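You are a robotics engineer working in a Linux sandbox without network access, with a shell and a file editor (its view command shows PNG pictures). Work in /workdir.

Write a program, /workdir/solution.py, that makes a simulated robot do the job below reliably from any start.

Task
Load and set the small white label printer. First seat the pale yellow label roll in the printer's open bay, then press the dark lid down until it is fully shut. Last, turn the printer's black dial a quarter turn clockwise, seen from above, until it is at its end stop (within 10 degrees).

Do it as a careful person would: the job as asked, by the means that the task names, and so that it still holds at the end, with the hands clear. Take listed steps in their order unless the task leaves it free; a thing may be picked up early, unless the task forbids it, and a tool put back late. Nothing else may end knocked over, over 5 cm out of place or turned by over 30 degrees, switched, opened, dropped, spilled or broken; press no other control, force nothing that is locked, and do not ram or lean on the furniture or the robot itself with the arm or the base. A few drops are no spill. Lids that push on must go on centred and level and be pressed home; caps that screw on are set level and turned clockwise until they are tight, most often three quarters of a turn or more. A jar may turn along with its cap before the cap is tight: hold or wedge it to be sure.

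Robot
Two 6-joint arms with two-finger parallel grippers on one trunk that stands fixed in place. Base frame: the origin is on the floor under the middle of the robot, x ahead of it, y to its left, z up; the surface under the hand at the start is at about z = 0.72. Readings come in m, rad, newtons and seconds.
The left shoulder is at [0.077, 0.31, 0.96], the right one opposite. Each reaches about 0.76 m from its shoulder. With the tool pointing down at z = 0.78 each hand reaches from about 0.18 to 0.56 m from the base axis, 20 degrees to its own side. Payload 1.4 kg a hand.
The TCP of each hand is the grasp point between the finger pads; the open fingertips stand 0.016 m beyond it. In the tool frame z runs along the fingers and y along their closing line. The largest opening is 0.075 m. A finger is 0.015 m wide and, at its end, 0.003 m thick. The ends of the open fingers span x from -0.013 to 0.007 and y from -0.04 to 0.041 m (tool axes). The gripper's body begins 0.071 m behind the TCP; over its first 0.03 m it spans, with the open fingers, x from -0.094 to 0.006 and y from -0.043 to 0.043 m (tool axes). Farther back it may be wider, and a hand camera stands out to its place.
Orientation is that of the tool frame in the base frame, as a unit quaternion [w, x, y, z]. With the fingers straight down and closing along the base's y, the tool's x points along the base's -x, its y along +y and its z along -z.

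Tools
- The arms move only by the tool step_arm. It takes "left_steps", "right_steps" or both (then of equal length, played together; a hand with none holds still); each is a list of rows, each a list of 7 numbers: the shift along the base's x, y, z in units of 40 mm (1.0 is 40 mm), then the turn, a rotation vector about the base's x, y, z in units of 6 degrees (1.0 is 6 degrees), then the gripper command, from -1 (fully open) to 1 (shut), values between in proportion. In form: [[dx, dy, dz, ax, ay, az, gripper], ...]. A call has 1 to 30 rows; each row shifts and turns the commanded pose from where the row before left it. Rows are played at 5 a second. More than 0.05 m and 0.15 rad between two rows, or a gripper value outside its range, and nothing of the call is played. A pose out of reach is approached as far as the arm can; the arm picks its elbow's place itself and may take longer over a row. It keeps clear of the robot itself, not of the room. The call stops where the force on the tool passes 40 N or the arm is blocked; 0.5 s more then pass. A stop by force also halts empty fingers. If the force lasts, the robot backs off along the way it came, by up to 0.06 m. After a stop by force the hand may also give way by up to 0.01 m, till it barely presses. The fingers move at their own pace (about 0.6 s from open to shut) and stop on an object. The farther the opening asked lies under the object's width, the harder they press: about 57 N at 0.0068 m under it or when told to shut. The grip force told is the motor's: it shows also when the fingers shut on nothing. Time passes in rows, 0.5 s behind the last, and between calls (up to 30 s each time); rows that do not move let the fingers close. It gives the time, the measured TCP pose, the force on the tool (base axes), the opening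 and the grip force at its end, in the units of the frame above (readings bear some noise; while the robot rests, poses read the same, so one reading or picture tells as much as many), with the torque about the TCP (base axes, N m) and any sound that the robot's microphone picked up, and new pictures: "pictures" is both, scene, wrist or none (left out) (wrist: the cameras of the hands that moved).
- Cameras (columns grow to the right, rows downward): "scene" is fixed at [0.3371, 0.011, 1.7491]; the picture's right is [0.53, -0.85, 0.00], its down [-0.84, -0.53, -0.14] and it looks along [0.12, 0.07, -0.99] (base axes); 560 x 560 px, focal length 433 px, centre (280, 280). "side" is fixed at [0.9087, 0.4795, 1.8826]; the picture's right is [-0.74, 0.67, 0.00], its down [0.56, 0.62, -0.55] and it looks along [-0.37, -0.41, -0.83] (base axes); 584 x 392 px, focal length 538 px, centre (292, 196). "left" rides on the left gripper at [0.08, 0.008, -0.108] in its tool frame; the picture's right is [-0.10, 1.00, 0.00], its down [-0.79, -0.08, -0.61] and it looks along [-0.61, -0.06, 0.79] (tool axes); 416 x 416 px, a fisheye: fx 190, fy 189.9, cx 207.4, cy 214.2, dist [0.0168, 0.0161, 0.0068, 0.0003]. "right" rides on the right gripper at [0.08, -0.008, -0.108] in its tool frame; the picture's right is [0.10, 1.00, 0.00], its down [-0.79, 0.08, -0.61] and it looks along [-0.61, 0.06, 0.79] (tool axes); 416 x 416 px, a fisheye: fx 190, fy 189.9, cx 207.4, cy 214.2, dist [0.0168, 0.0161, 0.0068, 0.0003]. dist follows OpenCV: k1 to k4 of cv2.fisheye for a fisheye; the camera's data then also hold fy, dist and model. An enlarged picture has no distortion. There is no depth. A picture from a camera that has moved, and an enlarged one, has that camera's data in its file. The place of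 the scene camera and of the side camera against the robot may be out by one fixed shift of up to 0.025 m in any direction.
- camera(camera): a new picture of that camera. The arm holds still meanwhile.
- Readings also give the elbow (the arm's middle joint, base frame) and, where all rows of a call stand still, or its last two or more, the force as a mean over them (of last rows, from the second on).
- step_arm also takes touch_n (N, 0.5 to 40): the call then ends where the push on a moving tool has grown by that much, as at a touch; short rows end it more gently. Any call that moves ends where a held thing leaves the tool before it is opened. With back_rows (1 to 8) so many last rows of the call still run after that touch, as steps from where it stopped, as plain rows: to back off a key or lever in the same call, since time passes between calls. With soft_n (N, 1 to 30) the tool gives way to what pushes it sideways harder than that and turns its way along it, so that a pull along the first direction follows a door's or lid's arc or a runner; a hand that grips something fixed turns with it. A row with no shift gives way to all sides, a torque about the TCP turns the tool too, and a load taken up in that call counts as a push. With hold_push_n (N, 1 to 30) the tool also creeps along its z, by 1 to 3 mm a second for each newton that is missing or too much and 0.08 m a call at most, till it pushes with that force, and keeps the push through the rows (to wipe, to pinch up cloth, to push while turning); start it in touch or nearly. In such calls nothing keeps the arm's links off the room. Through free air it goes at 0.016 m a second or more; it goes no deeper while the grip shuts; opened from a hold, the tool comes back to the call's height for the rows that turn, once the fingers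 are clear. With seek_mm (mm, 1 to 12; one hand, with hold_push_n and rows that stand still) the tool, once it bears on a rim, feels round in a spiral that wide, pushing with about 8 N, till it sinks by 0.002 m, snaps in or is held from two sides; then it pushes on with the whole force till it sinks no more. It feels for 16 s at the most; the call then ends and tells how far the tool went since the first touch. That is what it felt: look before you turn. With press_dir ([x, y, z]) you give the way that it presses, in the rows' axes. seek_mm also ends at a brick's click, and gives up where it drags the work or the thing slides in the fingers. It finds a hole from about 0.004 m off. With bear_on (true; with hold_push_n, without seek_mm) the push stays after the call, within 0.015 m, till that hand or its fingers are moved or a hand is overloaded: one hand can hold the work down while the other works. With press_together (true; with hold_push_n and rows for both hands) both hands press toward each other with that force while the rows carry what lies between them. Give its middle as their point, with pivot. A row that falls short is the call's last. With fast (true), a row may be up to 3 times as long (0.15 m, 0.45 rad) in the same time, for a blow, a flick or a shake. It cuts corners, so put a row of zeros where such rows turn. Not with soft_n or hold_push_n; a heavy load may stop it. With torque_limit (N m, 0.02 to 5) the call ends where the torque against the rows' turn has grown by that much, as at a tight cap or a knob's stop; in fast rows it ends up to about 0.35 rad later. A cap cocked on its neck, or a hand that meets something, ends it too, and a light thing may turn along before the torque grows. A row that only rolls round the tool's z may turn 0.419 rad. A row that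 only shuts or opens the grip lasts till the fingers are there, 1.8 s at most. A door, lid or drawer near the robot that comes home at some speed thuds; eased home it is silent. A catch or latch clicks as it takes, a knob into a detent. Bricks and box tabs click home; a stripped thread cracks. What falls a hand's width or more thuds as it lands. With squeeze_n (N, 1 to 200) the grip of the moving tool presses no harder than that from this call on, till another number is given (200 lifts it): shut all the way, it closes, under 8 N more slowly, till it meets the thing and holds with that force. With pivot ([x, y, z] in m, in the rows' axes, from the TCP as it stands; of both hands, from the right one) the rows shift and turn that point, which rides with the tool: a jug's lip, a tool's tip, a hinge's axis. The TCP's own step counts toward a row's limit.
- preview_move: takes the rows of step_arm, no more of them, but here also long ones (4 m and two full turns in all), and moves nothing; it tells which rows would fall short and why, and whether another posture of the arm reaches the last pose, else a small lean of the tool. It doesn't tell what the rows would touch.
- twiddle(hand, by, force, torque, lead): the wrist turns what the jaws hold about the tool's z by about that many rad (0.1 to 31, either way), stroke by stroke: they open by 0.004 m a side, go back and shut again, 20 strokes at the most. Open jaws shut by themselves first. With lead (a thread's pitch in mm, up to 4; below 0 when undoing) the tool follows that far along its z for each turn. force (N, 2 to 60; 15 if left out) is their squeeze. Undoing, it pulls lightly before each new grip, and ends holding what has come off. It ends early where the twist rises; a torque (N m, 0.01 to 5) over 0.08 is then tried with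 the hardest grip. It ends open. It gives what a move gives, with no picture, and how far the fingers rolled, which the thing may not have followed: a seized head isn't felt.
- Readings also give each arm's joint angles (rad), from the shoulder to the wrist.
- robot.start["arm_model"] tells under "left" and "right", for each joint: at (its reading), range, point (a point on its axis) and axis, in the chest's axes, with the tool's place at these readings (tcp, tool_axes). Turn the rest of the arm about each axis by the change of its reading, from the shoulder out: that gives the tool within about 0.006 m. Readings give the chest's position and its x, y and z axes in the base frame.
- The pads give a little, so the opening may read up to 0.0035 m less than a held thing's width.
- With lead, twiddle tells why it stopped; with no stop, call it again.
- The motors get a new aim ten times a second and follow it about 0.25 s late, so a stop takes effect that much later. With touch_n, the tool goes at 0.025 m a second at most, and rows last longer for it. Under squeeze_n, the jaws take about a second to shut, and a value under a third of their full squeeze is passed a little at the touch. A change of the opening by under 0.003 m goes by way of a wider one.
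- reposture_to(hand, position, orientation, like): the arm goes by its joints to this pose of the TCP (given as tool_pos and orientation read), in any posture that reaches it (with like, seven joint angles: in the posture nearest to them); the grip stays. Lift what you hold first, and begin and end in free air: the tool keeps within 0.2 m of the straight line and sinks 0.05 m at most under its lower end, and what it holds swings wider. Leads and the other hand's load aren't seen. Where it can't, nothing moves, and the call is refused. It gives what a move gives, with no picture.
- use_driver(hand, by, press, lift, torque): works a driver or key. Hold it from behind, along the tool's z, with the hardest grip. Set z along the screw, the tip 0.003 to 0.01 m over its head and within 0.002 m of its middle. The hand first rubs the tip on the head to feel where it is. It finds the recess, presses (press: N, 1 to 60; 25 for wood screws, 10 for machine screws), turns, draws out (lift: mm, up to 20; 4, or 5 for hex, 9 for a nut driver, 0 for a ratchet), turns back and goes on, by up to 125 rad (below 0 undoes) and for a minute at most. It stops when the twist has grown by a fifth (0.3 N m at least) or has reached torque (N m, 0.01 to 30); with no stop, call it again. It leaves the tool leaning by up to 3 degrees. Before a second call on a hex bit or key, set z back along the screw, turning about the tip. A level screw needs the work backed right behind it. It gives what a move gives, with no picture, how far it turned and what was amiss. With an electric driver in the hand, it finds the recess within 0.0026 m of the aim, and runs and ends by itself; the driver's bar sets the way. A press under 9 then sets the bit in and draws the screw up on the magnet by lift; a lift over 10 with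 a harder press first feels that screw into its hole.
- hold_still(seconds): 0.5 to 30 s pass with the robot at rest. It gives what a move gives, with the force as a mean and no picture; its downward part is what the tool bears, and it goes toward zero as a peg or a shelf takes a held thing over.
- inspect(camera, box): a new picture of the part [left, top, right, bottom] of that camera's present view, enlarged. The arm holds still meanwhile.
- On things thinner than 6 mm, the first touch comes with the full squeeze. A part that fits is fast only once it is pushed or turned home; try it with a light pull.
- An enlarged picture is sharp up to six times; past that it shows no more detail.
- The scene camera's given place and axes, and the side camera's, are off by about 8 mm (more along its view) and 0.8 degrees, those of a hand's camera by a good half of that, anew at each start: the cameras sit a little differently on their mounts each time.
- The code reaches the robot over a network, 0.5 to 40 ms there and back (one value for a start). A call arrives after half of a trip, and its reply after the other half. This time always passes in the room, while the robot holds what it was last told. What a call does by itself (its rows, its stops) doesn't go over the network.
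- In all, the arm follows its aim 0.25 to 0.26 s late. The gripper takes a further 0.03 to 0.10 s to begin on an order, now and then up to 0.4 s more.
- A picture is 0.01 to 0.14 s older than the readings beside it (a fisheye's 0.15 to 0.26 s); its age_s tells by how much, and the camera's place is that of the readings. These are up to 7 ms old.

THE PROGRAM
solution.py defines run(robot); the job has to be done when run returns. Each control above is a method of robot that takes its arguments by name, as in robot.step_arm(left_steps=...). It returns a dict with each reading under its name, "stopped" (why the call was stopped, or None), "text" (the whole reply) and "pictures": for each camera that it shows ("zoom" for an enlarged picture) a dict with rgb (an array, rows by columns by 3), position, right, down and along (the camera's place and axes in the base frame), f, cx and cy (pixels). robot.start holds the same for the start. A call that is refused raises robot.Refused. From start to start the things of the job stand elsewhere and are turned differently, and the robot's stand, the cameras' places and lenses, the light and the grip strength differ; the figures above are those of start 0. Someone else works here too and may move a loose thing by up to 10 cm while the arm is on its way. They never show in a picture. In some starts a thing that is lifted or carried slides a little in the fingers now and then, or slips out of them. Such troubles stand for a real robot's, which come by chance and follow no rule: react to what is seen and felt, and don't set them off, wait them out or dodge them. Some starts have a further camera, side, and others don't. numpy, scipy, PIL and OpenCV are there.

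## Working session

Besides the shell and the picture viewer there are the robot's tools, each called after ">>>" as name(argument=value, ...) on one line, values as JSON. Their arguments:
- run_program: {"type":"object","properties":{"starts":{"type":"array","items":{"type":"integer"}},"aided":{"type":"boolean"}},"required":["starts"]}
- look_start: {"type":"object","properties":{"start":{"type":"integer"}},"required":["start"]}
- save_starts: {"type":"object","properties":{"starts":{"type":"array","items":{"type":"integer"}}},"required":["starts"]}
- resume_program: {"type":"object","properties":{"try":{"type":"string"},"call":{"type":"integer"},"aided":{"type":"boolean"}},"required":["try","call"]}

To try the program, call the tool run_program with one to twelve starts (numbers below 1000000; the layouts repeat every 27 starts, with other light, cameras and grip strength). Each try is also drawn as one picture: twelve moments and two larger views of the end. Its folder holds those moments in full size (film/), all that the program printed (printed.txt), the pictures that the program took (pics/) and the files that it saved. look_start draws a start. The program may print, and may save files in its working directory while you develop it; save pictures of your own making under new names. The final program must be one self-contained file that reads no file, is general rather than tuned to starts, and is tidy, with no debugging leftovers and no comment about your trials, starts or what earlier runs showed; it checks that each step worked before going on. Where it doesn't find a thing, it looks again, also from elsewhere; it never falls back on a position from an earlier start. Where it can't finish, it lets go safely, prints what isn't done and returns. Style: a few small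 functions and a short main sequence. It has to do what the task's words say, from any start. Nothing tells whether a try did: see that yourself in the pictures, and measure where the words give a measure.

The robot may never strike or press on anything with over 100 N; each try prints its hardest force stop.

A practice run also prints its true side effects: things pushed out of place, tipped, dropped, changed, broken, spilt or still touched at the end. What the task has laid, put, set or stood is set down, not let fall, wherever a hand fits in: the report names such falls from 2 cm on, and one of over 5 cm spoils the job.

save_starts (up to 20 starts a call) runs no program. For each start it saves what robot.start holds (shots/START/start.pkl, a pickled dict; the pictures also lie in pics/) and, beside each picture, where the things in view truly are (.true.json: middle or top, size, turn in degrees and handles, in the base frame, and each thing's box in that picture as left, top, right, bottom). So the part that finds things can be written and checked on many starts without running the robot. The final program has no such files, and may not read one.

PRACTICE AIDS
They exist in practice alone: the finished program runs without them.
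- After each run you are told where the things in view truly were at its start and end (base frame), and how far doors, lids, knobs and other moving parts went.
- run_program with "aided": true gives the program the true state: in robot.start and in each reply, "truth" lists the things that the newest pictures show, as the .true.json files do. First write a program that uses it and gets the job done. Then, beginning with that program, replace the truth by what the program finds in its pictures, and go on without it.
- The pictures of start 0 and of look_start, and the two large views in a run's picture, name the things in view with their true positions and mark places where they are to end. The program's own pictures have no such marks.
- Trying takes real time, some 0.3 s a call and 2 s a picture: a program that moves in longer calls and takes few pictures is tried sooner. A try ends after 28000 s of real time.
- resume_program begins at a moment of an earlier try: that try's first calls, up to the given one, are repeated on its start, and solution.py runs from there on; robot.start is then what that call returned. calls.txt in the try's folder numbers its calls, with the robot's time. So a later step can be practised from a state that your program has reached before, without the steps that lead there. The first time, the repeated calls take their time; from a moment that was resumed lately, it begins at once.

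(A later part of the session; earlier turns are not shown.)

```bash
cd /workdir && cmp solution.py final_030.py && sed -n 296,612p solution.py
```

```text
        x, y, z = self.pose[:3, :3].T @ (points.reshape(-1, 3) - self.pose[:3, 3]).T
        if 'dist' in cam:
            off = np.sqrt(x * x + y * y) + 1e-12
            theta = np.arctan2(off, z)
            scale = theta * np.polyval([*cam['dist'][::-1], 1], theta ** 2) / off
        else:
            scale = 1 / np.maximum(z, 1e-3)
        pixels = x * scale * cam['f'] + cam['cx'], y * scale * cam.get('fy', cam['f']) + cam['cy']
        return np.stack(pixels, -1).reshape(*points.shape[:-1], 2) - 0.5

    def index(self, pixels):
        height, width = self.open.shape
        cols, rows = (np.clip(pixels[..., k] + 0.5, 0, n - 1).astype(np.int32) for k, n in enumerate((width, height)))
        return rows * width + cols

    def shows(self, points):
        return self.open.take(self.index(self.project(points))) > 0

    def cut(self, points, only=False):
        """The view without, or else with only, what lies behind the convex body around these points."""
        hull = cv2.convexHull(np.clip(self.project(points), -3000, 3000).astype(np.int32))
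        behind = cv2.polylines(cv2.fillConvexPoly(np.zeros_like(self.open), hull, 1), [hull], True, int(not only), 5)
        view = copy.copy(self)
        view.open = self.open * (behind == only)
        return view

    def sample(self, pixels):
        at = [pixels[..., 1], pixels[..., 0]]
        return np.stack([map_coordinates(self.rgb[..., k], at, order=1, mode='nearest') for k in range(3)], -1)

    def eye_in(self, pose):
        return apply(np.linalg.inv(pose), self.pose[:3, 3])

    def box_around(self, point, radius):
        """The box of pixels around a ball, for an enlarged picture."""
        pixels = self.project(point + radius * np.vstack([self.pose[:3, :2].T, -self.pose[:3, :2].T]))
        corners = np.clip([pixels.min(0), pixels.max(0) + 1], 0, self.open.shape[::-1])
        return [int(v) for v in corners.ravel()]


def likeness(view, points, expected, needed=0.5):
    """Agreement (up to 1) of seen and expected tones for several placings of the points, of which a share must show."""
    index = view.index(view.project(points))
    shown = view.open.take(index).astype(np.float32)
    seen = view.tones.reshape(-1, 3).take(index, 0) * shown[..., None]
    count = shown.sum(1) + 1e-6
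    seen_sum, expected_sum = np.ones(len(expected), np.float32) @ seen, shown @ expected
    seen = seen.reshape(len(seen), -1)
    both = seen @ expected.ravel() - (seen_sum * expected_sum).sum(1) / count
    power = np.einsum('ij,ij->i', seen, seen) + shown @ (expected ** 2).sum(1)
    power -= (seen_sum ** 2 + expected_sum ** 2).sum(1) / count
    return np.minimum(1, count / (needed * len(expected) + 1)) * 2 * both / (power + 0.01 * count)


def likeness_at(view, model, pose):
    points, expected = model.patches(view.eye_in(pose), 120)
    return likeness(view, apply(pose, points)[None], expected)[0]


def scan(view, model, spots, headings, count):
    """The likeliest few poses among the spots and headings, no two alike."""
    cells = np.floor(spots[:, :2] / 0.2) @ (1, 1000)
    found, given = [], []
    for cell, heading in itertools.product(np.unique(cells), headings):
        group = spots[cells == cell]
        pose = frame(group.mean(0), z=heading)
        points, expected = model.patches(view.eye_in(pose), 16)
        scores = likeness(view, points @ pose[:3, :3].T + group[:, None], expected, needed=1)
        found += [(scores[i], group[i], heading) for i in np.argsort(-scores)[:10]]
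    for _, spot, heading in sorted(found, key=lambda f: -f[0]):
        if all(np.linalg.norm(spot - place) > 0.03 or abs(wrap(heading - turn)) > 45 for place, turn in given):
            given.append((spot, heading))
        if len(given) == count:
            break
    return [frame(spot, z=heading) for spot, heading in given]


def search(view, model, pose, spread):
    """The pose near the given one whose colours agree best with the picture, by a cross-entropy search."""
    rng = np.random.default_rng(0)
    mean, cov = np.zeros(6), np.diag(np.square(spread) + 1e-12)
    for step in range(10):
        if step % 4 == 0:
            points, expected = model.patches(view.eye_in(nudge(pose, mean, model.centre)), 50)
            points = (points - model.centre) @ pose[:3, :3].T
        twists = rng.multivariate_normal(mean, cov, 1200 if step == 0 else 300)
        turned = points @ Rotation.from_rotvec(twists[:, 3:]).as_matrix().transpose(0, 2, 1)
        scores = likeness(view, turned + (apply(pose, model.centre) + twists[:, :3])[:, None], expected)
        scores -= 0.002 * np.sum((twists / (np.asarray(spread) + 1e-5)) ** 2, 1)
        best = twists[np.argsort(-scores)[:25]]
        mean, cov = best.mean(0), 0.3 * cov + 0.9 * np.cov(best.T)
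    return nudge(pose, mean, model.centre)


def edge_offsets(view, points, tangents, reach):
    """For each contour point: its pixel, its normal, the way to the picture's edge and the trust in that (0 to 1)."""
    pixels = view.project(points)
    along = unit(view.project(points + 1e-4 * tangents) - pixels)
    normals = along[:, ::-1] * (1, -1)
    steps = np.arange(-reach - 1, reach + 1.01, 0.5)
    line = pixels[:, None] + steps[:, None] * normals[:, None]
    profile = np.sqrt(5 + np.mean([view.sample(line + k * along[:, None]) for k in (-1.5, 0, 1.5)], 0))
    slope = np.linalg.norm(profile[:, 2:] - profile[:, :-2], axis=2)
    before, here, after, steps = slope[:, :-2], slope[:, 1:-1], slope[:, 2:], steps[2:-2]
    peaks = here * ((here >= before) & (here > after))
    at = np.arange(len(points)), np.argmax(peaks * np.exp(-0.5 * (steps / (0.6 * reach)) ** 2), 1)
    fraction = (after[at] - before[at]) / (np.abs(2 * here[at] - before[at] - after[at]) + 1e-6)
    trust = np.where(view.open.take(view.index(line)).all(1), np.minimum(peaks[at] / 1.2, 1), np.nan)
    return pixels, normals, steps[at[1]] + 0.25 * np.clip(fraction, -1, 1), trust


def align(view, model, pose, guess, spread):
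    """The pose that puts the model's edges on the picture's, and the share of its edges that then match."""
    stiffness = (np.asarray(spread) + 1e-6) ** -2
    for reach in (8, 6, 5, 4, 3, 3, 2, 2):
        points, tangents = model.contours(view.eye_in(pose))
        pixels, normals, offset, trust = edge_offsets(view, apply(pose, points), tangents @ pose[:3, :3].T, reach)
        moved = [view.project(apply(nudge(pose, 1e-5 * e, model.centre), points)) for e in np.eye(6)]
        slope = np.stack([np.sum((m - pixels) * normals, 1) / 1e-5 for m in moved], 1)
        strayed = between(guess @ frame(model.centre), pose @ frame(model.centre))
        step = np.zeros(6)
        for _ in range(8):
            weight = 0.3 * np.nan_to_num(trust) / (1 + ((offset - slope @ step) / (0.35 * reach)) ** 2) ** 2
            step = np.linalg.solve((slope.T * weight) @ slope + np.diag(stiffness),
                                   (slope.T * weight) @ offset - stiffness * strayed)
        pose = nudge(pose, step, model.centre)
    matched = (np.abs(offset - slope @ step) < 1.2) & (trust > 0.2)
    return pose, matched.sum() / max(np.isfinite(trust).sum(), 0.3 * len(points), 1)


def fit(view, model, guess, spread):
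    """The model's pose near the guess, and how well its edges and colours match the picture (up to 1)."""
    fits = [align(view, model, start, guess, spread) for start in (guess, search(view, model, guess, spread))]
    return max(((pose, edges * likeness_at(view, model, pose)) for pose, edges in fits), key=lambda f: f[1])


def best_fit(fits, sure=SURE):
    """The first of the (result, quality) pairs that is sure, or else the best one."""
    best = None, -np.inf
    for candidate in fits:
        best = max(best, candidate, key=lambda f: f[1])
        if best[1] > sure:
            break
    return best


def find(view, model, spots, headings, spread, count, expected=()):
    """The best fit of the model from so many of the likeliest spots and headings, or from where it is expected."""
    return best_fit(fit(view, model, pose, spread) for pose in [*scan(view, model, spots, headings, count), *expected])


def made_out(found, least, name):
    result, quality = found
    if quality < least:
        raise Trouble(f'the {name} cannot be made out')
    return result


# ---------------------------------------------------------------- the arms

WRIST, WRIST_LINK, SHOULDER_OUT, ARM_SPAN = (-0.044, 0, -0.166), 0.074, 0.02, 0.516
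ROW_UNITS = np.repeat([0.04, np.radians(6)], 3)
MOST_LAG = np.array([0.02, 0.02, 0.045, 0.09, 0.09, 0.09])
PARK, CARRY_HEIGHT = np.array([0.25, 0.33, 1.02]), 0.13
HELD_WIDTH, LET_GO, ASTRIDE = 0.038, 0.062, 0.032


class Hand:
    """One arm, its readings corrected by what its camera has seen."""

    def __init__(self, robot, side):
        self.robot, self.side, self.reading = robot, side, robot.start
        self.base = np.add(robot.start['chest position'], (*robot.start['arm_model'][side]['point'][0][:2], 0))
        self.correction, self.lag = np.zeros(6), np.zeros(6)
        self.aim, self.opening, self.taken_at = self.read_pose(), MAX_OPEN, None
        picture = robot.start['pictures'][side]
        fingers, _ = fit(View(picture, camera_pose(picture)), Fingers(self.width), self.aim, [0.004] * 6)
        self.mount = np.linalg.inv(fingers) @ camera_pose(picture)

    def read(self, name):
        return np.asarray(self.reading[f'{self.side}_{name}'])

    def read_pose(self):
        pose = frame(self.read('tool_pos'))
        pose[:3, :3] = Rotation.from_quat(np.roll(self.read('orientation'), -1)).as_matrix()
        return pose

    @property
    def width(self):
        return float(self.read('gripper_width'))

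    @property
    def pose(self):
        return nudge(self.read_pose(), self.correction)

    def as_read(self, pose):
        return nudge(pose, -self.correction)

    def view(self):
        """A new picture, less the part that the fingers and the gripper's body hide."""
        view = View(self.robot.camera(camera=self.side)['pictures'][self.side], self.pose @ self.mount)
        for part in hand_parts(self.width)[:3]:
            view = view.cut(apply(self.pose, part))
        return view

    def radial(self, point):
        return bearing(point - self.base)

    def slack(self, pose):
        """How much farther the arm could stretch with its tool at this pose."""
        pose = self.as_read(pose)
        wrist = apply(pose, WRIST) - self.base
        out = unit(wrist * (1, 1, 0))
        link = -unit(out * (out @ pose[:3, 2]) + (0, 0, pose[2, 2]))
        return ARM_SPAN - np.linalg.norm(wrist + WRIST_LINK * link - SHOULDER_OUT * out)

    def first_in_reach(self, poses, spare):
        """The first of the poses that leaves the arm so much to spare, or else the nearest."""
        return max(poses, key=lambda pose: min(self.slack(pose), spare))

    def reaching(self, pose, spare=0.03):
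        """The pose, drawn in toward the shoulder as far as the arm needs to get there."""
        inward = unit((self.base - pose[:3, 3]) * (1, 1, 0))
        return self.first_in_reach([shifted(pose, way * inward) for way in np.arange(0, 0.15, 0.003)], spare)

    def drive(self, aims, pace=0.03, rest=2):
        """Lead the commanded pose through the aims in straight lines."""
        rows, grip = [], 1 - 2 * self.opening / MAX_OPEN
        for aim in aims:
            step = between(self.aim, aim)
            count = int(max(np.linalg.norm(step[:3]) / pace, np.linalg.norm(step[3:]) / 0.1)) + 1
            rows += [[*(step / count / ROW_UNITS).tolist(), grip]] * count
            self.aim = aim
        rows += [[0] * 6 + [grip]] * rest
        for first in range(0, len(rows), 30):
            self.reading = self.robot.step_arm(**{f'{self.side}_steps': rows[first:first + 30]})
            short = self.reading['stopped'] or 'out of reach' in self.reading['text']
            if short:
                self.aim, self.lag = self.read_pose(), np.zeros(6)
            if self.taken_at is not None and self.width < HELD_WIDTH:
                self.taken_at = None
                raise Trouble('the roll slipped out of the fingers')
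            if short:
                raise Trouble(self.reading['stopped'] or f'the {self.side} arm cannot reach that far')

    def travel(self, *goals, pace=0.03):
        self.lag = np.zeros(6)
        self.drive([self.as_read(goal) for goal in goals], pace)

    def step(self, goal, pace=0.03):
        """A short move that allows for the lag found so far."""
        self.drive([nudge(self.as_read(goal), self.lag)], pace)

    def settle(self, goal, within=0.003, tries=5):
        """Go to the pose, leading the soft joints by as much as they lag; returns the distance left."""
        for _ in range(tries):
            self.step(goal)
            missing = between(self.pose, goal)
            error = np.abs(missing * (1, 1, 1, 0.1, 0.1, 0.1)).max()
            if error < within:
                break
            self.lag = np.clip(self.lag + 0.8 * missing, -MOST_LAG, MOST_LAG)
        if error > 0.015:
            raise Trouble(f'something is in the way of the {self.side} hand')
        return error

    def swing_up(self, height):
        """Rise by the shoulder alone, so that the friction of the other joints cannot bend the path."""
        arm = apply(self.aim, WRIST) - self.base
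        turn = np.cross(arm, (0, 0, 1)) * height / np.sum(arm[:2] ** 2)
        shoulder = apply(np.linalg.inv(self.aim), self.base)
        self.drive([nudge(self.aim, np.r_[0, 0, 0, turn], shoulder)], pace=0.015)

    def grip(self, opening):
        self.opening, self.taken_at = opening, None
        self.drive([], rest=6)

    def take(self):
        self.grip(0)
        if self.width < HELD_WIDTH:
            self.grip(MAX_OPEN)
            raise Trouble('the fingers missed the roll')
        self.taken_at = self.pose

    def carry(self, goal):
        """Lift what is held over the printer's rim and bring it to the pose."""
        if self.pose[2, 3] < self.taken_at[2, 3] + CARRY_HEIGHT / 2:
            self.swing_up(0.05)
        lifted = raised(self.pose, self.taken_at[2, 3] + CARRY_HEIGHT - self.pose[2, 3])
        self.travel(self.reaching(lifted, 0.02), self.reaching(goal, 0.02))

    def set_down(self, goal):
        """Lower what is held until it rests at the pose, and let go of it."""
        self.settle(self.reaching(raised(goal, 0.08), 0.015), 0.005)
        self.settle(raised(goal, 0.04), 0.004)
        self.settle(raised(goal, 0.012))
        self.settle(raised(goal, -0.002), 0.004, tries=2)
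        self.grip(LET_GO)

    def withdraw(self):
        """Put back what is still held, rise clear of the things and draw back out of the cameras' way."""
        if self.taken_at is not None:
            self.carry(raised(self.taken_at, CARRY_HEIGHT))
            self.set_down(self.taken_at)
        if self.pose[2, 3] < COUNTER_Z + 0.15:
            self.swing_up(0.08)
        home = tool_frame(PARK * (1, np.sign(self.base[1]), 1), 0, 0)
        if np.linalg.norm(between(self.pose, home)) > 0.06:
            self.travel(home)


# ---------------------------------------------------------------- looking the job over

Overview = namedtuple('Overview', 'wide close printer')
Roll = namedtuple('Roll', 'pose lying')
```

>>> run_program(starts=[1040,1041,1042,1043,1044,1045,1046,1047,1048,1049,1050,1051], aided=false)

```text
start 1040: the program ran to its end; ended at 194 s after 66 calls; force stops 0; side effects: none; picture: runs/032_start1040/film.png
truly, at the start (base frame, m): label roll middle [0.537, 0.145, 0.742], turned 124.0 degrees; label roll bay top [0.501, -0.076, 0.732], turned -135.0 degrees; label roll lid middle [0.545, -0.121, 0.855], turned to 105.0 degrees (shut 0.0, open 105.0); price dial middle [0.455, 0.005, 0.777], turned to -30.0 degrees (shut -60.0, open 60.0); print key middle [0.408, -0.037, 0.777], slid to -0.0 (shut 0.0, open 0.002); parcel middle [0.382, -0.269, 0.755], turned -138.0 degrees; price label printer middle [0.475, -0.05, 0.759], turned -135.0 degrees; price label printer cord middle [0.539, -0.145, 0.751]; marker pen middle [0.253, -0.358, 0.729], turned -60.0 degrees; price label printer plug middle [0.558, -0.191, 0.741], turned -135.0 degrees; pen pot middle [0.334, -0.444, 0.769], turned -135.0 degrees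; empty tape core middle [0.474, -0.403, 0.73], turned -135.0 degrees; memo block middle [0.536, -0.352, 0.731], turned -138.0 degrees; memo block middle [0.6, -0.288, 0.731], turned -131.0 degrees
truly, at the end (base frame, m): label roll middle [0.5, -0.077, 0.754], turned 96.0 degrees; label roll bay top [0.501, -0.076, 0.732], turned -135.0 degrees; label roll lid middle [0.498, -0.073, 0.801], turned to -0.0 degrees (shut 0.0, open 105.0); price dial middle [0.455, 0.006, 0.777], turned to 60.0 degrees (shut -60.0, open 60.0); marker pen middle [0.253, -0.358, 0.729], turned -60.0 degrees; pen pot middle [0.334, -0.444, 0.769], turned -135.0 degrees; parcel middle [0.382, -0.269, 0.755], turned -138.0 degrees; empty tape core middle [0.474, -0.403, 0.73], turned -135.0 degrees; embossing lever middle [0.486, -0.542, 0.797], turned to -30.0 degrees (shut -30.0, open 0.0); memo block middle [0.536, -0.352, 0.731], turned -138.0 degrees; print key middle [0.408, -0.036, 0.777], slid to -0.0 (shut 0.0, open 0.002); embossing press middle [0.476, -0.532, 0.743], turned -135.0 degrees; price label printer plug middle [0.558, -0.191, 0.741], turned -135.0 degrees; price label printer cord middle [0.539, -0.145, 0.751]; till zero key middle [0.249, -0.716, 0.823], slid to -0.0 (shut 0.0, open 0.002)
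truly, parts that move: label roll lid turns from 0 (shut) to 105 (open) degrees: 105 at the start, -0 to 105 on the way, -0 at the end; price dial turns from -60 (shut) to 60 (open) degrees: -30 at the start, -30 to 60 on the way, 60 at the end; print key slides from 0 (shut) to 2 (open) mm: -0 at the start, -0 to -0 on the way, -0 at the end; embossing lever turns from -30 (shut) to 0 (open) degrees: -30 at the start, -30 to -30 on the way, -30 at the end; till zero key slides from 0 (shut) to 2 (open) mm: -0 at the start, -0 to -0 on the way, -0 at the end
Done: the roll is seated, the lid is shut and the dial is at its stop.

start 1041: the program ran to its end; ended at 202 s after 68 calls; force stops 0; side effects: none; picture: runs/032_start1041/film.png
truly, at the start (base frame, m): label roll middle [0.584, 0.157, 0.742], turned -114.0 degrees; label roll bay top [0.571, -0.006, 0.732], turned -135.0 degrees; label roll lid middle [0.616, -0.05, 0.855], turned to 105.0 degrees (shut 0.0, open 105.0); price dial middle [0.525, 0.076, 0.777], turned to -30.0 degrees (shut -60.0, open 60.0); print key middle [0.479, 0.033, 0.777], slid to -0.0 (shut 0.0, open 0.002); parcel middle [0.453, -0.198, 0.755], turned -138.0 degrees; marker pen middle [0.323, -0.288, 0.729], turned -60.0 degrees; price label printer middle [0.546, 0.02, 0.759], turned -135.0 degrees; pen pot middle [0.405, -0.373, 0.769], turned -135.0 degrees; price label printer cord middle [0.61, -0.074, 0.751]
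truly, at the end (base frame, m): label roll middle [0.573, -0.007, 0.754], turned -143.0 degrees; label roll bay top [0.571, -0.006, 0.732], turned -135.0 degrees; label roll lid middle [0.569, -0.003, 0.801], turned to -0.0 degrees (shut 0.0, open 105.0); price dial middle [0.525, 0.076, 0.777], turned to 59.5 degrees (shut -60.0, open 60.0); marker pen middle [0.323, -0.288, 0.729], turned -60.0 degrees; pen pot middle [0.405, -0.373, 0.769], turned -135.0 degrees; parcel middle [0.453, -0.198, 0.755], turned -138.0 degrees; till zero key middle [0.32, -0.645, 0.823], slid to -0.0 (shut 0.0, open 0.002); till one key middle [0.342, -0.667, 0.823], slid to -0.0 (shut 0.0, open 0.002); embossing lever middle [0.557, -0.472, 0.797], turned to -30.0 degrees (shut -30.0, open 0.0); empty tape core middle [0.545, -0.332, 0.73], turned -135.0 degrees; till cash key middle [0.277, -0.687, 0.823], slid to -0.0 (shut 0.0, open 0.002); till two key middle [0.321, -0.687, 0.823], slid to -0.0 (shut 0.0, open 0.002); till four key middle [0.364, -0.689, 0.823], slid to -0.0 (shut 0.0, open 0.002); till three key middle [0.301, -0.708, 0.823], slid to -0.0 (shut 0.0, open 0.002); embossing press middle [0.546, -0.461, 0.743], turned -135.0 degrees
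truly, parts that move: label roll lid turns from 0 (shut) to 105 (open) degrees: 105 at the start, -0 to 105 on the way, -0 at the end; price dial turns from -60 (shut) to 60 (open) degrees: -30 at the start, -30.1 to 60 on the way, 59.5 at the end; print key slides from 0 (shut) to 2 (open) mm: -0 at the start, -0 to -0 on the way, -0 at the end; till zero key slides from 0 (shut) to 2 (open) mm: -0 at the start, -0 to -0 on the way, -0 at the end; till one key slides from 0 (shut) to 2 (open) mm: -0 at the start, -0 to -0 on the way, -0 at the end; embossing lever turns from -30 (shut) to 0 (open) degrees: -30 at the start, -30 to -30 on the way, -30 at the end; till cash key slides from 0 (shut) to 2 (open) mm: -0 at the start, -0 to -0 on the way, -0 at the end; till two key slides from 0 (shut) to 2 (open) mm: -0 at the start, -0 to -0 on the way, -0 at the end
Done: the roll is seated, the lid is shut and the dial is at its stop.

start 1042: the program ran to its end; ended at 190 s after 64 calls; force stops 0; side effects: none; picture: runs/032_start1042/film.png
truly, at the start (base frame, m): label roll middle [0.438, 0.117, 0.742], turned -167.0 degrees; label roll bay top [0.536, -0.112, 0.732], turned -135.0 degrees; label roll lid middle [0.58, -0.156, 0.855], turned to 105.0 degrees (shut 0.0, open 105.0); price dial middle [0.49, -0.03, 0.777], turned to -30.0 degrees (shut -60.0, open 60.0); print key middle [0.443, -0.073, 0.777], slid to -0.0 (shut 0.0, open 0.002); parcel middle [0.417, -0.304, 0.755], turned -138.0 degrees; marker pen middle [0.288, -0.394, 0.729], turned -60.0 degrees; price label printer middle [0.51, -0.086, 0.759], turned -135.0 degrees; pen pot middle [0.369, -0.479, 0.769], turned -135.0 degrees; price label printer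 plug middle [0.594, -0.226, 0.741], turned -135.0 degrees
truly, at the end (base frame, m): label roll middle [0.543, -0.109, 0.754], turned -176.0 degrees; label roll bay top [0.536, -0.112, 0.732], turned -135.0 degrees; label roll lid middle [0.533, -0.109, 0.801], turned to -0.0 degrees (shut 0.0, open 105.0); price dial middle [0.49, -0.03, 0.777], turned to 59.4 degrees (shut -60.0, open 60.0); marker pen middle [0.288, -0.394, 0.729], turned -60.0 degrees; parcel middle [0.417, -0.304, 0.755], turned -138.0 degrees; pen pot middle [0.369, -0.479, 0.769], turned -135.0 degrees; print key middle [0.443, -0.073, 0.777], slid to -0.0 (shut 0.0, open 0.002); empty tape core middle [0.509, -0.438, 0.73], turned -135.0 degrees; embossing lever middle [0.521, -0.578, 0.797], turned to -30.0 degrees (shut -30.0, open 0.0); memo block middle [0.571, -0.387, 0.731], turned -138.0 degrees; price label printer cord middle [0.574, -0.18, 0.751]; price label printer middle [0.51, -0.086, 0.759], turned -135.0 degrees; price label printer plug middle [0.594, -0.226, 0.741], turned -135.0 degrees
truly, parts that move: label roll lid turns from 0 (shut) to 105 (open) degrees: 105 at the start, -0 to 105 on the way, -0 at the end; price dial turns from -60 (shut) to 60 (open) degrees: -30 at the start, -30 to 60 on the way, 59.4 at the end; print key slides from 0 (shut) to 2 (open) mm: -0 at the start, -0 to -0 on the way, -0 at the end; embossing lever turns from -30 (shut) to 0 (open) degrees: -30 at the start, -30 to -30 on the way, -30 at the end; sealer arm turns from -18 (shut) to 0 (open) degrees: -18 at the start, -18 to -18 on the way, -18 at the end
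Done: the roll is seated, the lid is shut and the dial is at its stop.

start 1043: the program ran to its end; ended at 237 s after 74 calls; force stops 0; side effects: none; picture: runs/032_start1043/film.png
truly, at the start (base frame, m): label roll middle [0.591, 0.181, 0.742], turned -39.0 degrees; label roll bay top [0.571, -0.076, 0.732], turned -135.0 degrees; label roll lid middle [0.616, -0.121, 0.855], turned to 105.0 degrees (shut 0.0, open 105.0); price dial middle [0.525, 0.005, 0.777], turned to -30.0 degrees (shut -60.0, open 60.0); print key middle [0.479, -0.037, 0.777], slid to -0.0 (shut 0.0, open 0.002); parcel middle [0.453, -0.269, 0.755], turned -138.0 degrees; marker pen middle [0.323, -0.358, 0.729], turned -60.0 degrees; price label printer middle [0.546, -0.05, 0.759], turned -135.0 degrees; pen pot middle [0.405, -0.444, 0.769], turned -135.0 degrees; price label printer cord middle [0.61, -0.145, 0.751]; price label printer plug middle [0.629, -0.191, 0.741], turned -135.0 degrees
truly, at the end (base frame, m): label roll middle [0.574, -0.078, 0.754], turned -75.0 degrees; label roll bay top [0.571, -0.076, 0.732], turned -135.0 degrees; label roll lid middle [0.569, -0.074, 0.801], turned to -0.0 degrees (shut 0.0, open 105.0); price dial middle [0.525, 0.005, 0.777], turned to 58.9 degrees (shut -60.0, open 60.0); marker pen middle [0.323, -0.358, 0.729], turned -60.0 degrees; pen pot middle [0.405, -0.444, 0.769], turned -135.0 degrees; parcel middle [0.453, -0.269, 0.755], turned -138.0 degrees; empty tape core middle [0.545, -0.403, 0.73], turned -135.0 degrees; embossing lever middle [0.557, -0.542, 0.797], turned to -30.0 degrees (shut -30.0, open 0.0); till zero key middle [0.32, -0.716, 0.823], slid to -0.0 (shut 0.0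, open 0.002); print key middle [0.479, -0.037, 0.777], slid to -0.0 (shut 0.0, open 0.002)
truly, parts that move: label roll lid turns from 0 (shut) to 105 (open) degrees: 105 at the start, -0 to 105 on the way, -0 at the end; price dial turns from -60 (shut) to 60 (open) degrees: -30 at the start, -30 to 60 on the way, 58.9 at the end; print key slides from 0 (shut) to 2 (open) mm: -0 at the start, -0 to -0 on the way, -0 at the end; embossing lever turns from -30 (shut) to 0 (open) degrees: -30 at the start, -30 to -30 on the way, -30 at the end; spray bottle trigger turns from 0 (shut) to 20 (open) degrees: -0 at the start, -0 to -0 on the way, -0 at the end; shopping basket right handle turns from 90 (shut) to -12 (open) degrees: 90 at the start, 90 to 90 on the way, 90 at the end; till zero key slides from 0 (shut) to 2 (open) mm: -0 at the start, -0 to -0 on the way, -0 at the end; sealer arm turns from -18 (shut) to 0 (open) degrees: -18 at the start, -18 to -18 on the way, -18 at the end
Trouble: the roll is not where it was
Done: the roll is seated, the lid is shut and the dial is at its stop.

start 1044: the program ran to its end; ended at 239 s after 78 calls; force stops 0; side effects: none; picture: runs/032_start1044/film.png
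truly, at the start (base frame, m): label roll middle [0.602, 0.199, 0.742], turned -22.0 degrees; label roll bay top [0.571, -0.076, 0.732], turned -135.0 degrees; label roll lid middle [0.616, -0.121, 0.855], turned to 105.0 degrees (shut 0.0, open 105.0); price dial middle [0.525, 0.005, 0.777], turned to -30.0 degrees (shut -60.0, open 60.0); parcel middle [0.453, -0.269, 0.755], turned -138.0 degrees; print key middle [0.479, -0.037, 0.777], slid to -0.0 (shut 0.0, open 0.002); marker pen middle [0.323, -0.358, 0.729], turned -60.0 degrees; price label printer middle [0.546, -0.05, 0.759], turned -135.0 degrees; pen pot middle [0.405, -0.444, 0.769], turned -135.0 degrees; price label printer cord middle [0.61, -0.145, 0.751]; price label printer plug middle [0.629, -0.191, 0.741], turned -135.0 degrees; empty tape core middle [0.545, -0.403, 0.73], turned -135.0 degrees
truly, at the end (base frame, m): label roll middle [0.579, -0.074, 0.754], turned -50.0 degrees; label roll bay top [0.571, -0.076, 0.732], turned -135.0 degrees; label roll lid middle [0.569, -0.073, 0.801], turned to -0.0 degrees (shut 0.0, open 105.0); price dial middle [0.525, 0.005, 0.777], turned to 59.3 degrees (shut -60.0, open 60.0); marker pen middle [0.323, -0.358, 0.729], turned -60.0 degrees; pen pot middle [0.405, -0.444, 0.769], turned -135.0 degrees; parcel middle [0.453, -0.269, 0.755], turned -138.0 degrees; empty tape core middle [0.545, -0.403, 0.73], turned -135.0 degrees; embossing lever middle [0.557, -0.542, 0.797], turned to -30.0 degrees (shut -30.0, open 0.0); till zero key middle [0.32, -0.716, 0.823], slid to -0.0 (shut 0.0, open 0.002); print key middle [0.479, -0.037, 0.777], slid to -0.0 (shut 0.0, open 0.002)
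truly, parts that move: label roll lid turns from 0 (shut) to 105 (open) degrees: 105 at the start, -0 to 105 on the way, -0 at the end; price dial turns from -60 (shut) to 60 (open) degrees: -30 at the start, -30 to 60 on the way, 59.3 at the end; print key slides from 0 (shut) to 2 (open) mm: -0 at the start, -0 to -0 on the way, -0 at the end; embossing lever turns from -30 (shut) to 0 (open) degrees: -30 at the start, -30 to -30 on the way, -30 at the end; till zero key slides from 0 (shut) to 2 (open) mm: -0 at the start, -0 to -0 on the way, -0 at the end; spray bottle trigger turns from 0 (shut) to 20 (open) degrees: -0 at the start, -0 to -0 on the way, -0 at the end; sealer arm turns from -18 (shut) to 0 (open) degrees: -18 at the start, -18 to -18 on the way, -18 at the end
Trouble: the roll is not where it was
Done: the roll is seated, the lid is shut and the dial is at its stop.

start 1045: the program ran to its end; ended at 200 s after 67 calls; force stops 0; side effects: none; picture: runs/032_start1045/film.png
truly, at the start (base frame, m): label roll middle [0.623, 0.114, 0.742], turned -153.0 degrees; label roll bay top [0.607, -0.041, 0.732], turned -135.0 degrees; label roll lid middle [0.651, -0.085, 0.855], turned to 105.0 degrees (shut 0.0, open 105.0); price dial middle [0.561, 0.04, 0.777], turned to -30.0 degrees (shut -60.0, open 60.0); marker pen middle [0.359, -0.323, 0.729], turned -60.0 degrees; parcel middle [0.488, -0.233, 0.755], turned -138.0 degrees; print key middle [0.514, -0.002, 0.777], slid to -0.0 (shut 0.0, open 0.002); pen pot middle [0.44, -0.409, 0.769], turned -135.0 degrees; price label printer middle [0.581, -0.015, 0.759], turned -135.0 degrees
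truly, at the end (base frame, m): label roll middle [0.607, -0.042, 0.754], turned -133.0 degrees; label roll bay top [0.607, -0.041, 0.732], turned -135.0 degrees; label roll lid middle [0.604, -0.038, 0.801], turned to -0.0 degrees (shut 0.0, open 105.0); price dial middle [0.561, 0.04, 0.777], turned to 58.4 degrees (shut -60.0, open 60.0); marker pen middle [0.359, -0.323, 0.729], turned -60.0 degrees; pen pot middle [0.44, -0.409, 0.769], turned -135.0 degrees; parcel middle [0.488, -0.233, 0.755], turned -138.0 degrees; till zero key middle [0.355, -0.68, 0.823], slid to -0.0 (shut 0.0, open 0.002); empty tape core middle [0.58, -0.368, 0.73], turned -135.0 degrees; till one key middle [0.377, -0.702, 0.823], slid to -0.0 (shut 0.0, open 0.002); till cash key middle [0.313, -0.723, 0.823], slid to -0.0 (shut 0.0, open 0.002); embossing lever middle [0.592, -0.507, 0.797], turned to -30.0 degrees (shut -30.0, open 0.0)
truly, parts that move: label roll lid turns from 0 (shut) to 105 (open) degrees: 105 at the start, -0 to 105 on the way, -0 at the end; price dial turns from -60 (shut) to 60 (open) degrees: -30 at the start, -30 to 60 on the way, 58.4 at the end; print key slides from 0 (shut) to 2 (open) mm: -0 at the start, -0 to -0 on the way, -0 at the end; till zero key slides from 0 (shut) to 2 (open) mm: -0 at the start, -0 to -0 on the way, -0 at the end; till one key slides from 0 (shut) to 2 (open) mm: -0 at the start, -0 to -0 on the way, -0 at the end; till cash key slides from 0 (shut) to 2 (open) mm: -0 at the start, -0 to -0 on the way, -0 at the end; embossing lever turns from -30 (shut) to 0 (open) degrees: -30 at the start, -30 to -30 on the way, -30 at the end; sealer arm turns from -18 (shut) to 0 (open) degrees: -18 at the start, -18 to -18 on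 the way, -18 at the end
Done: the roll is seated, the lid is shut and the dial is at its stop.

start 1046: the program ran to its end; ended at 194 s after 65 calls; force stops 0; side effects: none; picture: runs/032_start1046/film.png
truly, at the start (base frame, m): label roll middle [0.616, 0.223, 0.742], turned -86.0 degrees; label roll bay top [0.536, -0.041, 0.732], turned -135.0 degrees; label roll lid middle [0.58, -0.085, 0.855], turned to 105.0 degrees (shut 0.0, open 105.0); price dial middle [0.49, 0.04, 0.777], turned to -30.0 degrees (shut -60.0, open 60.0); print key middle [0.443, -0.002, 0.777], slid to -0.0 (shut 0.0, open 0.002); parcel middle [0.417, -0.233, 0.755], turned -138.0 degrees; marker pen middle [0.288, -0.323, 0.729], turned -60.0 degrees; price label printer middle [0.51, -0.015, 0.759], turned -135.0 degrees; pen pot middle [0.369, -0.409, 0.769], turned -135.0 degrees; price label printer plug middle [0.594, -0.155, 0.741], turned -135.0 degrees
truly, at the end (base frame, m): label roll middle [0.539, -0.04, 0.754], turned -123.0 degrees; label roll lid middle [0.533, -0.038, 0.801], turned to -0.0 degrees (shut 0.0, open 105.0); price dial middle [0.49, 0.04, 0.777], turned to 60.0 degrees (shut -60.0, open 60.0); marker pen middle [0.288, -0.323, 0.729], turned -60.0 degrees; pen pot middle [0.369, -0.409, 0.769], turned -135.0 degrees; parcel middle [0.417, -0.233, 0.755], turned -138.0 degrees; empty tape core middle [0.509, -0.368, 0.73], turned -135.0 degrees; embossing lever middle [0.521, -0.507, 0.797], turned to -30.0 degrees (shut -30.0, open 0.0); till zero key middle [0.284, -0.68, 0.823], slid to -0.0 (shut 0.0, open 0.002); till one key middle [0.306, -0.702, 0.823], slid to -0.0 (shut 0.0, open 0.002); embossing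 press middle [0.511, -0.497, 0.743], turned -135.0 degrees; memo block middle [0.571, -0.317, 0.731], turned -138.0 degrees; till cash key middle [0.242, -0.723, 0.823], slid to -0.0 (shut 0.0, open 0.002); till two key middle [0.286, -0.723, 0.823], slid to -0.0 (shut 0.0, open 0.002); till four key middle [0.328, -0.724, 0.823], slid to -0.0 (shut 0.0, open 0.002); print key middle [0.443, -0.002, 0.777], slid to -0.0 (shut 0.0, open 0.002)
truly, parts that move: label roll lid turns from 0 (shut) to 105 (open) degrees: 105 at the start, -0 to 105 on the way, -0 at the end; price dial turns from -60 (shut) to 60 (open) degrees: -30 at the start, -30 to 60 on the way, 60 at the end; print key slides from 0 (shut) to 2 (open) mm: -0 at the start, -0 to -0 on the way, -0 at the end; embossing lever turns from -30 (shut) to 0 (open) degrees: -30 at the start, -30 to -30 on the way, -30 at the end; till cash key slides from 0 (shut) to 2 (open) mm: -0 at the start, -0 to -0 on the way, -0 at the end; spray bottle trigger turns from 0 (shut) to 20 (open) degrees: -0 at the start, -0 to -0 on the way, -0 at the end; till zero key slides from 0 (shut) to 2 (open) mm: -0 at the start, -0 to -0 on the way, -0 at the end; till one key slides from 0 (shut) to 2 (open) mm: -0 at the start, -0 to -0 on the way, -0 at the end
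Done: the roll is seated, the lid is shut and the dial is at its stop.

start 1047: the program ran to its end; ended at 260 s after 89 calls; force stops 0; side effects: none; picture: runs/032_start1047/film.png
truly, at the start (base frame, m): label roll middle [0.585, 0.254, 0.742], turned 76.0 degrees; label roll bay top [0.571, -0.076, 0.732], turned -135.0 degrees; label roll lid middle [0.616, -0.121, 0.855], turned to 105.0 degrees (shut 0.0, open 105.0); price dial middle [0.525, 0.005, 0.777], turned to -30.0 degrees (shut -60.0, open 60.0); print key middle [0.479, -0.037, 0.777], slid to -0.0 (shut 0.0, open 0.002); parcel middle [0.453, -0.269, 0.755], turned -138.0 degrees; marker pen middle [0.323, -0.358, 0.729], turned -60.0 degrees; price label printer middle [0.546, -0.051, 0.759], turned -135.0 degrees; pen pot middle [0.404, -0.444, 0.769], turned -135.0 degrees; price label printer cord middle [0.61, -0.145, 0.751]; price label printer plug middle [0.629, -0.191, 0.741], turned -135.0 degrees
truly, at the end (base frame, m): label roll middle [0.581, -0.075, 0.754], turned -42.0 degrees; label roll bay top [0.571, -0.076, 0.732], turned -135.0 degrees; label roll lid middle [0.569, -0.073, 0.801], turned to -0.0 degrees (shut 0.0, open 105.0); price dial middle [0.525, 0.005, 0.777], turned to 58.3 degrees (shut -60.0, open 60.0); marker pen middle [0.323, -0.358, 0.729], turned -60.0 degrees; pen pot middle [0.404, -0.444, 0.769], turned -135.0 degrees; parcel middle [0.453, -0.269, 0.755], turned -138.0 degrees; empty tape core middle [0.544, -0.403, 0.73], turned -135.0 degrees; embossing lever middle [0.557, -0.543, 0.797], turned to -30.0 degrees (shut -30.0, open 0.0); till zero key middle [0.32, -0.716, 0.823], slid to -0.0 (shut 0.0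, open 0.002); print key middle [0.479, -0.037, 0.777], slid to -0.0 (shut 0.0, open 0.002)
truly, parts that move: label roll lid turns from 0 (shut) to 105 (open) degrees: 105 at the start, -0 to 105 on the way, -0 at the end; price dial turns from -60 (shut) to 60 (open) degrees: -30 at the start, -32.5 to 60 on the way, 58.3 at the end; print key slides from 0 (shut) to 2 (open) mm: -0 at the start, -0 to -0 on the way, -0 at the end; embossing lever turns from -30 (shut) to 0 (open) degrees: -30 at the start, -30 to -30 on the way, -30 at the end; spray bottle trigger turns from 0 (shut) to 20 (open) degrees: -0 at the start, -0 to -0 on the way, -0 at the end; shopping basket right handle turns from 90 (shut) to -12 (open) degrees: 90 at the start, 90 to 90 on the way, 90 at the end; sealer arm turns from -18 (shut) to 0 (open) degrees: -18 at the start, -18 to -18 on the way, -18 at the end; till zero key slides from 0 (shut) to 2 (open) mm: -0 at the start, -0 to -0 on the way, -0 at the end
Done: the roll is seated, the lid is shut and the dial is at its stop.

start 1048: the program ran to its end; ended at 196 s after 65 calls; force stops 0; side effects: none; picture: runs/032_start1048/film.png
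truly, at the start (base frame, m): label roll middle [0.58, 0.282, 0.742], turned -153.0 degrees; label roll bay top [0.571, -0.006, 0.732], turned -135.0 degrees; label roll lid middle [0.616, -0.05, 0.855], turned to 105.0 degrees (shut 0.0, open 105.0); price dial middle [0.525, 0.076, 0.777], turned to -30.0 degrees (shut -60.0, open 60.0); print key middle [0.479, 0.033, 0.777], slid to -0.0 (shut 0.0, open 0.002); parcel middle [0.453, -0.198, 0.755], turned -138.0 degrees; marker pen middle [0.323, -0.288, 0.729], turned -60.0 degrees; price label printer middle [0.546, 0.02, 0.759], turned -135.0 degrees; pen pot middle [0.405, -0.373, 0.769], turned -135.0 degrees; price label printer cord middle [0.61, -0.074, 0.751]; price label printer plug middle [0.629, -0.12, 0.741], turned -135.0 degrees
truly, at the end (base frame, m): label roll middle [0.573, -0.006, 0.754], turned 165.0 degrees; label roll bay top [0.571, -0.006, 0.732], turned -135.0 degrees; label roll lid middle [0.569, -0.003, 0.801], turned to -0.0 degrees (shut 0.0, open 105.0); price dial middle [0.525, 0.076, 0.777], turned to 60.0 degrees (shut -60.0, open 60.0); marker pen middle [0.323, -0.288, 0.729], turned -60.0 degrees; pen pot middle [0.405, -0.373, 0.769], turned -135.0 degrees; parcel middle [0.453, -0.198, 0.755], turned -138.0 degrees; till zero key middle [0.32, -0.645, 0.823], slid to -0.0 (shut 0.0, open 0.002); till one key middle [0.342, -0.667, 0.823], slid to -0.0 (shut 0.0, open 0.002); embossing lever middle [0.557, -0.472, 0.797], turned to -30.0 degrees (shut -30.0, open 0.0); till cash key middle [0.277, -0.687, 0.823], slid to -0.0 (shut 0.0, open 0.002); empty tape core middle [0.545, -0.332, 0.73], turned -135.0 degrees; till two key middle [0.321, -0.687, 0.823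], slid to -0.0 (shut 0.0, open 0.002); till four key middle [0.364, -0.689, 0.823], slid to -0.0 (shut 0.0, open 0.002); till three key middle [0.301, -0.708, 0.823], slid to -0.0 (shut 0.0, open 0.002); embossing press middle [0.546, -0.461, 0.743], turned -135.0 degrees
truly, parts that move: label roll lid turns from 0 (shut) to 105 (open) degrees: 105 at the start, -0 to 105 on the way, -0 at the end; price dial turns from -60 (shut) to 60 (open) degrees: -30 at the start, -31.7 to 60 on the way, 60 at the end; print key slides from 0 (shut) to 2 (open) mm: -0 at the start, -0 to -0 on the way, -0 at the end; till zero key slides from 0 (shut) to 2 (open) mm: -0 at the start, -0 to -0 on the way, -0 at the end; till one key slides from 0 (shut) to 2 (open) mm: -0 at the start, -0 to -0 on the way, -0 at the end; embossing lever turns from -30 (shut) to 0 (open) degrees: -30 at the start, -30 to -30 on the way, -30 at the end; till four key slides from 0 (shut) to 2 (open) mm: -0 at the start, -0 to -0 on the way, -0 at the end; till seven key slides from 0 (shut) to 2 (open) mm: -0 at the start, -0 to -0 on the way, -0 at the end
Done: the roll is seated, the lid is shut and the dial is at its stop.

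start 1049: the program ran to its end; ended at 244 s after 76 calls; force stops 0; side effects: none; picture: runs/032_start1049/film.png
truly, at the start (base frame, m): label roll middle [0.657, 0.214, 0.742], turned -17.0 degrees; label roll bay top [0.536, -0.041, 0.732], turned -135.0 degrees; label roll lid middle [0.58, -0.085, 0.855], turned to 105.0 degrees (shut 0.0, open 105.0); price dial middle [0.49, 0.04, 0.777], turned to -30.0 degrees (shut -60.0, open 60.0); parcel middle [0.417, -0.233, 0.755], turned -138.0 degrees; print key middle [0.443, -0.002, 0.777], slid to -0.0 (shut 0.0, open 0.002); marker pen middle [0.288, -0.323, 0.729], turned -60.0 degrees; price label printer middle [0.51, -0.015, 0.759], turned -135.0 degrees; pen pot middle [0.369, -0.409, 0.769], turned -135.0 degrees; price label printer plug middle [0.594, -0.155, 0.741], turned -135.0 degrees; empty tape core middle [0.509, -0.368, 0.73], turned -135.0 degrees; memo block middle [0.571, -0.317, 0.731], turned -138.0 degrees; memo block middle [0.635, -0.253, 0.731], turned -131.0 degrees
truly, at the end (base frame, m): label roll middle [0.547, -0.041, 0.754], turned -54.0 degrees; label roll bay top [0.535, -0.041, 0.732], turned -136.0 degrees; label roll lid middle [0.533, -0.038, 0.801], turned to -0.0 degrees (shut 0.0, open 105.0); price dial middle [0.491, 0.041, 0.777], turned to 60.0 degrees (shut -60.0, open 60.0); marker pen middle [0.288, -0.323, 0.729], turned -60.0 degrees; pen pot middle [0.369, -0.409, 0.769], turned -135.0 degrees; parcel middle [0.417, -0.233, 0.755], turned -138.0 degrees; empty tape core middle [0.509, -0.368, 0.73], turned -135.0 degrees; embossing lever middle [0.521, -0.507, 0.797], turned to -30.0 degrees (shut -30.0, open 0.0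); till zero key middle [0.284, -0.68, 0.823], slid to -0.0 (shut 0.0, open 0.002); embossing press middle [0.511, -0.497, 0.743], turned -135.0 degrees; till one key middle [0.306, -0.702, 0.823], slid to -0.0 (shut 0.0, open 0.002); memo block middle [0.571, -0.317, 0.731], turned -138.0 degrees; till cash key middle [0.242, -0.723, 0.823], slid to -0.0 (shut 0.0, open 0.002); till two key middle [0.286, -0.723, 0.823], slid to -0.0 (shut 0.0, open 0.002); till four key middle [0.328, -0.724, 0.823], slid to -0.0 (shut 0.0, open 0.002)
truly, parts that move: label roll lid turns from 0 (shut) to 105 (open) degrees: 105 at the start, -0 to 105 on the way, -0 at the end; price dial turns from -60 (shut) to 60 (open) degrees: -30 at the start, -30 to 60 on the way, 60 at the end; print key slides from 0 (shut) to 2 (open) mm: -0 at the start, -0 to -0 on the way, -0 at the end; embossing lever turns from -30 (shut) to 0 (open) degrees: -30 at the start, -30 to -30 on the way, -30 at the end; till zero key slides from 0 (shut) to 2 (open) mm: -0 at the start, -0 to -0 on the way, -0 at the end; till one key slides from 0 (shut) to 2 (open) mm: -0 at the start, -0 to -0 on the way, -0 at the end; till cash key slides from 0 (shut) to 2 (open) mm: -0 at the start, -0 to -0 on the way, -0 at the end; till two key slides from 0 (shut) to 2 (open) mm: -0 at the start, -0 to -0 on the way, -0 at the end
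Trouble: the roll is not where it was
Done: the roll is seated, the lid is shut and the dial is at its stop.

start 1050: the program ran to its end; ended at 219 s after 74 calls; force stops 0; side effects: none; picture: runs/032_start1050/film.png
truly, at the start (base frame, m): label roll middle [0.59, 0.122, 0.742], turned -159.0 degrees; label roll bay top [0.536, -0.112, 0.732], turned -135.0 degrees; label roll lid middle [0.58, -0.156, 0.855], turned to 105.0 degrees (shut 0.0, open 105.0); price dial middle [0.49, -0.03, 0.777], turned to -30.0 degrees (shut -60.0, open 60.0); print key middle [0.443, -0.073, 0.777], slid to -0.0 (shut 0.0, open 0.002); parcel middle [0.417, -0.304, 0.755], turned -138.0 degrees; marker pen middle [0.288, -0.394, 0.729], turned -60.0 degrees; price label printer middle [0.51, -0.086, 0.759], turned -135.0 degrees; pen pot middle [0.369, -0.479, 0.769], turned -135.0 degrees; price label printer plug middle [0.594, -0.226, 0.741], turned -135.0 degrees
truly, at the end (base frame, m): label roll middle [0.536, -0.111, 0.754], turned 169.0 degrees; label roll bay top [0.536, -0.112, 0.732], turned -135.0 degrees; label roll lid middle [0.533, -0.109, 0.801], turned to -0.0 degrees (shut 0.0, open 105.0); price dial middle [0.49, -0.03, 0.777], turned to 59.0 degrees (shut -60.0, open 60.0); marker pen middle [0.288, -0.394, 0.729], turned -60.0 degrees; parcel middle [0.417, -0.304, 0.755], turned -138.0 degrees; pen pot middle [0.369, -0.479, 0.769], turned -135.0 degrees; print key middle [0.443, -0.073, 0.777], slid to -0.0 (shut 0.0, open 0.002); empty tape core middle [0.509, -0.438, 0.73], turned -135.0 degrees; embossing lever middle [0.521, -0.578, 0.797], turned to -30.0 degrees (shut -30.0, open 0.0); memo block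 middle [0.571, -0.387, 0.731], turned -138.0 degrees; price label printer cord middle [0.574, -0.18, 0.751]; price label printer middle [0.51, -0.086, 0.759], turned -135.0 degrees; price label printer plug middle [0.594, -0.226, 0.741], turned -135.0 degrees
truly, parts that move: label roll lid turns from 0 (shut) to 105 (open) degrees: 105 at the start, -0 to 105 on the way, -0 at the end; price dial turns from -60 (shut) to 60 (open) degrees: -30 at the start, -30 to 60 on the way, 59 at the end; print key slides from 0 (shut) to 2 (open) mm: -0 at the start, -0 to -0 on the way, -0 at the end; embossing lever turns from -30 (shut) to 0 (open) degrees: -30 at the start, -30 to -30 on the way, -30 at the end; spray bottle trigger turns from 0 (shut) to 20 (open) degrees: -0 at the start, -0 to -0 on the way, -0 at the end; sealer arm turns from -18 (shut) to 0 (open) degrees: -18 at the start, -18 to -18 on the way, -18 at the end
Trouble: the roll is not where it was
Done: the roll is seated, the lid is shut and the dial is at its stop.

start 1051: the program ran to its end; ended at 290 s after 97 calls; force stops 0; side effects: none; picture: runs/032_start1051/film.png
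truly, at the start (base frame, m): label roll middle [0.496, 0.258, 0.742], turned -26.0 degrees; label roll bay top [0.536, -0.041, 0.732], turned -135.0 degrees; label roll lid middle [0.58, -0.085, 0.855], turned to 105.0 degrees (shut 0.0, open 105.0); price dial middle [0.49, 0.04, 0.777], turned to -30.0 degrees (shut -60.0, open 60.0); print key middle [0.443, -0.002, 0.777], slid to -0.0 (shut 0.0, open 0.002); parcel middle [0.417, -0.233, 0.755], turned -138.0 degrees; marker pen middle [0.288, -0.323, 0.729], turned -60.0 degrees; price label printer middle [0.51, -0.015, 0.759], turned -135.0 degrees; pen pot middle [0.369, -0.409, 0.769], turned -135.0 degrees; price label printer plug middle [0.594, -0.155, 0.741], turned -135.0 degrees
truly, at the end (base frame, m): label roll middle [0.541, -0.045, 0.758], turned 136.0 degrees; label roll lid middle [0.533, -0.038, 0.801], turned to -0.0 degrees (shut 0.0, open 105.0); price dial middle [0.49, 0.04, 0.777], turned to 60.0 degrees (shut -60.0, open 60.0); marker pen middle [0.288, -0.323, 0.729], turned -60.0 degrees; pen pot middle [0.369, -0.409, 0.769], turned -135.0 degrees; parcel middle [0.417, -0.233, 0.755], turned -138.0 degrees; empty tape core middle [0.509, -0.368, 0.73], turned -135.0 degrees; embossing lever middle [0.521, -0.507, 0.797], turned to -30.0 degrees (shut -30.0, open 0.0); till zero key middle [0.284, -0.68, 0.823], slid to -0.0 (shut 0.0, open 0.002); till one key middle [0.306, -0.702, 0.823], slid to -0.0 (shut 0.0, open 0.002); embossing press middle [0.511, -0.497, 0.743], turned -135.0 degrees; memo block middle [0.571, -0.317, 0.731], turned -138.0 degrees; till cash key middle [0.242, -0.723, 0.823], slid to -0.0 (shut 0.0, open 0.002); till two key middle [0.286, -0.723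, 0.823], slid to -0.0 (shut 0.0, open 0.002); till four key middle [0.328, -0.724, 0.823], slid to -0.0 (shut 0.0, open 0.002)
truly, parts that move: label roll lid turns from 0 (shut) to 105 (open) degrees: 105 at the start, -0 to 105 on the way, -0 at the end; price dial turns from -60 (shut) to 60 (open) degrees: -30 at the start, -30 to 60 on the way, 60 at the end; print key slides from 0 (shut) to 2 (open) mm: -0 at the start, -0 to -0 on the way, -0 at the end; embossing lever turns from -30 (shut) to 0 (open) degrees: -30 at the start, -30 to -30 on the way, -30 at the end; till zero key slides from 0 (shut) to 2 (open) mm: -0 at the start, -0 to -0 on the way, -0 at the end; till one key slides from 0 (shut) to 2 (open) mm: -0 at the start, -0 to -0 on the way, -0 at the end; till four key slides from 0 (shut) to 2 (open) mm: -0 at the start, -0 to -0 on the way, -0 at the end; till cash key slides from 0 (shut) to 2 (open) mm: -0 at the start, -0 to -0 on the way, -0 at the end
Trouble: the roll slipped out of the fingers
Trouble: the roll slipped out of the fingers
Done: the roll is seated, the lid is shut and the dial is at its stop.
```

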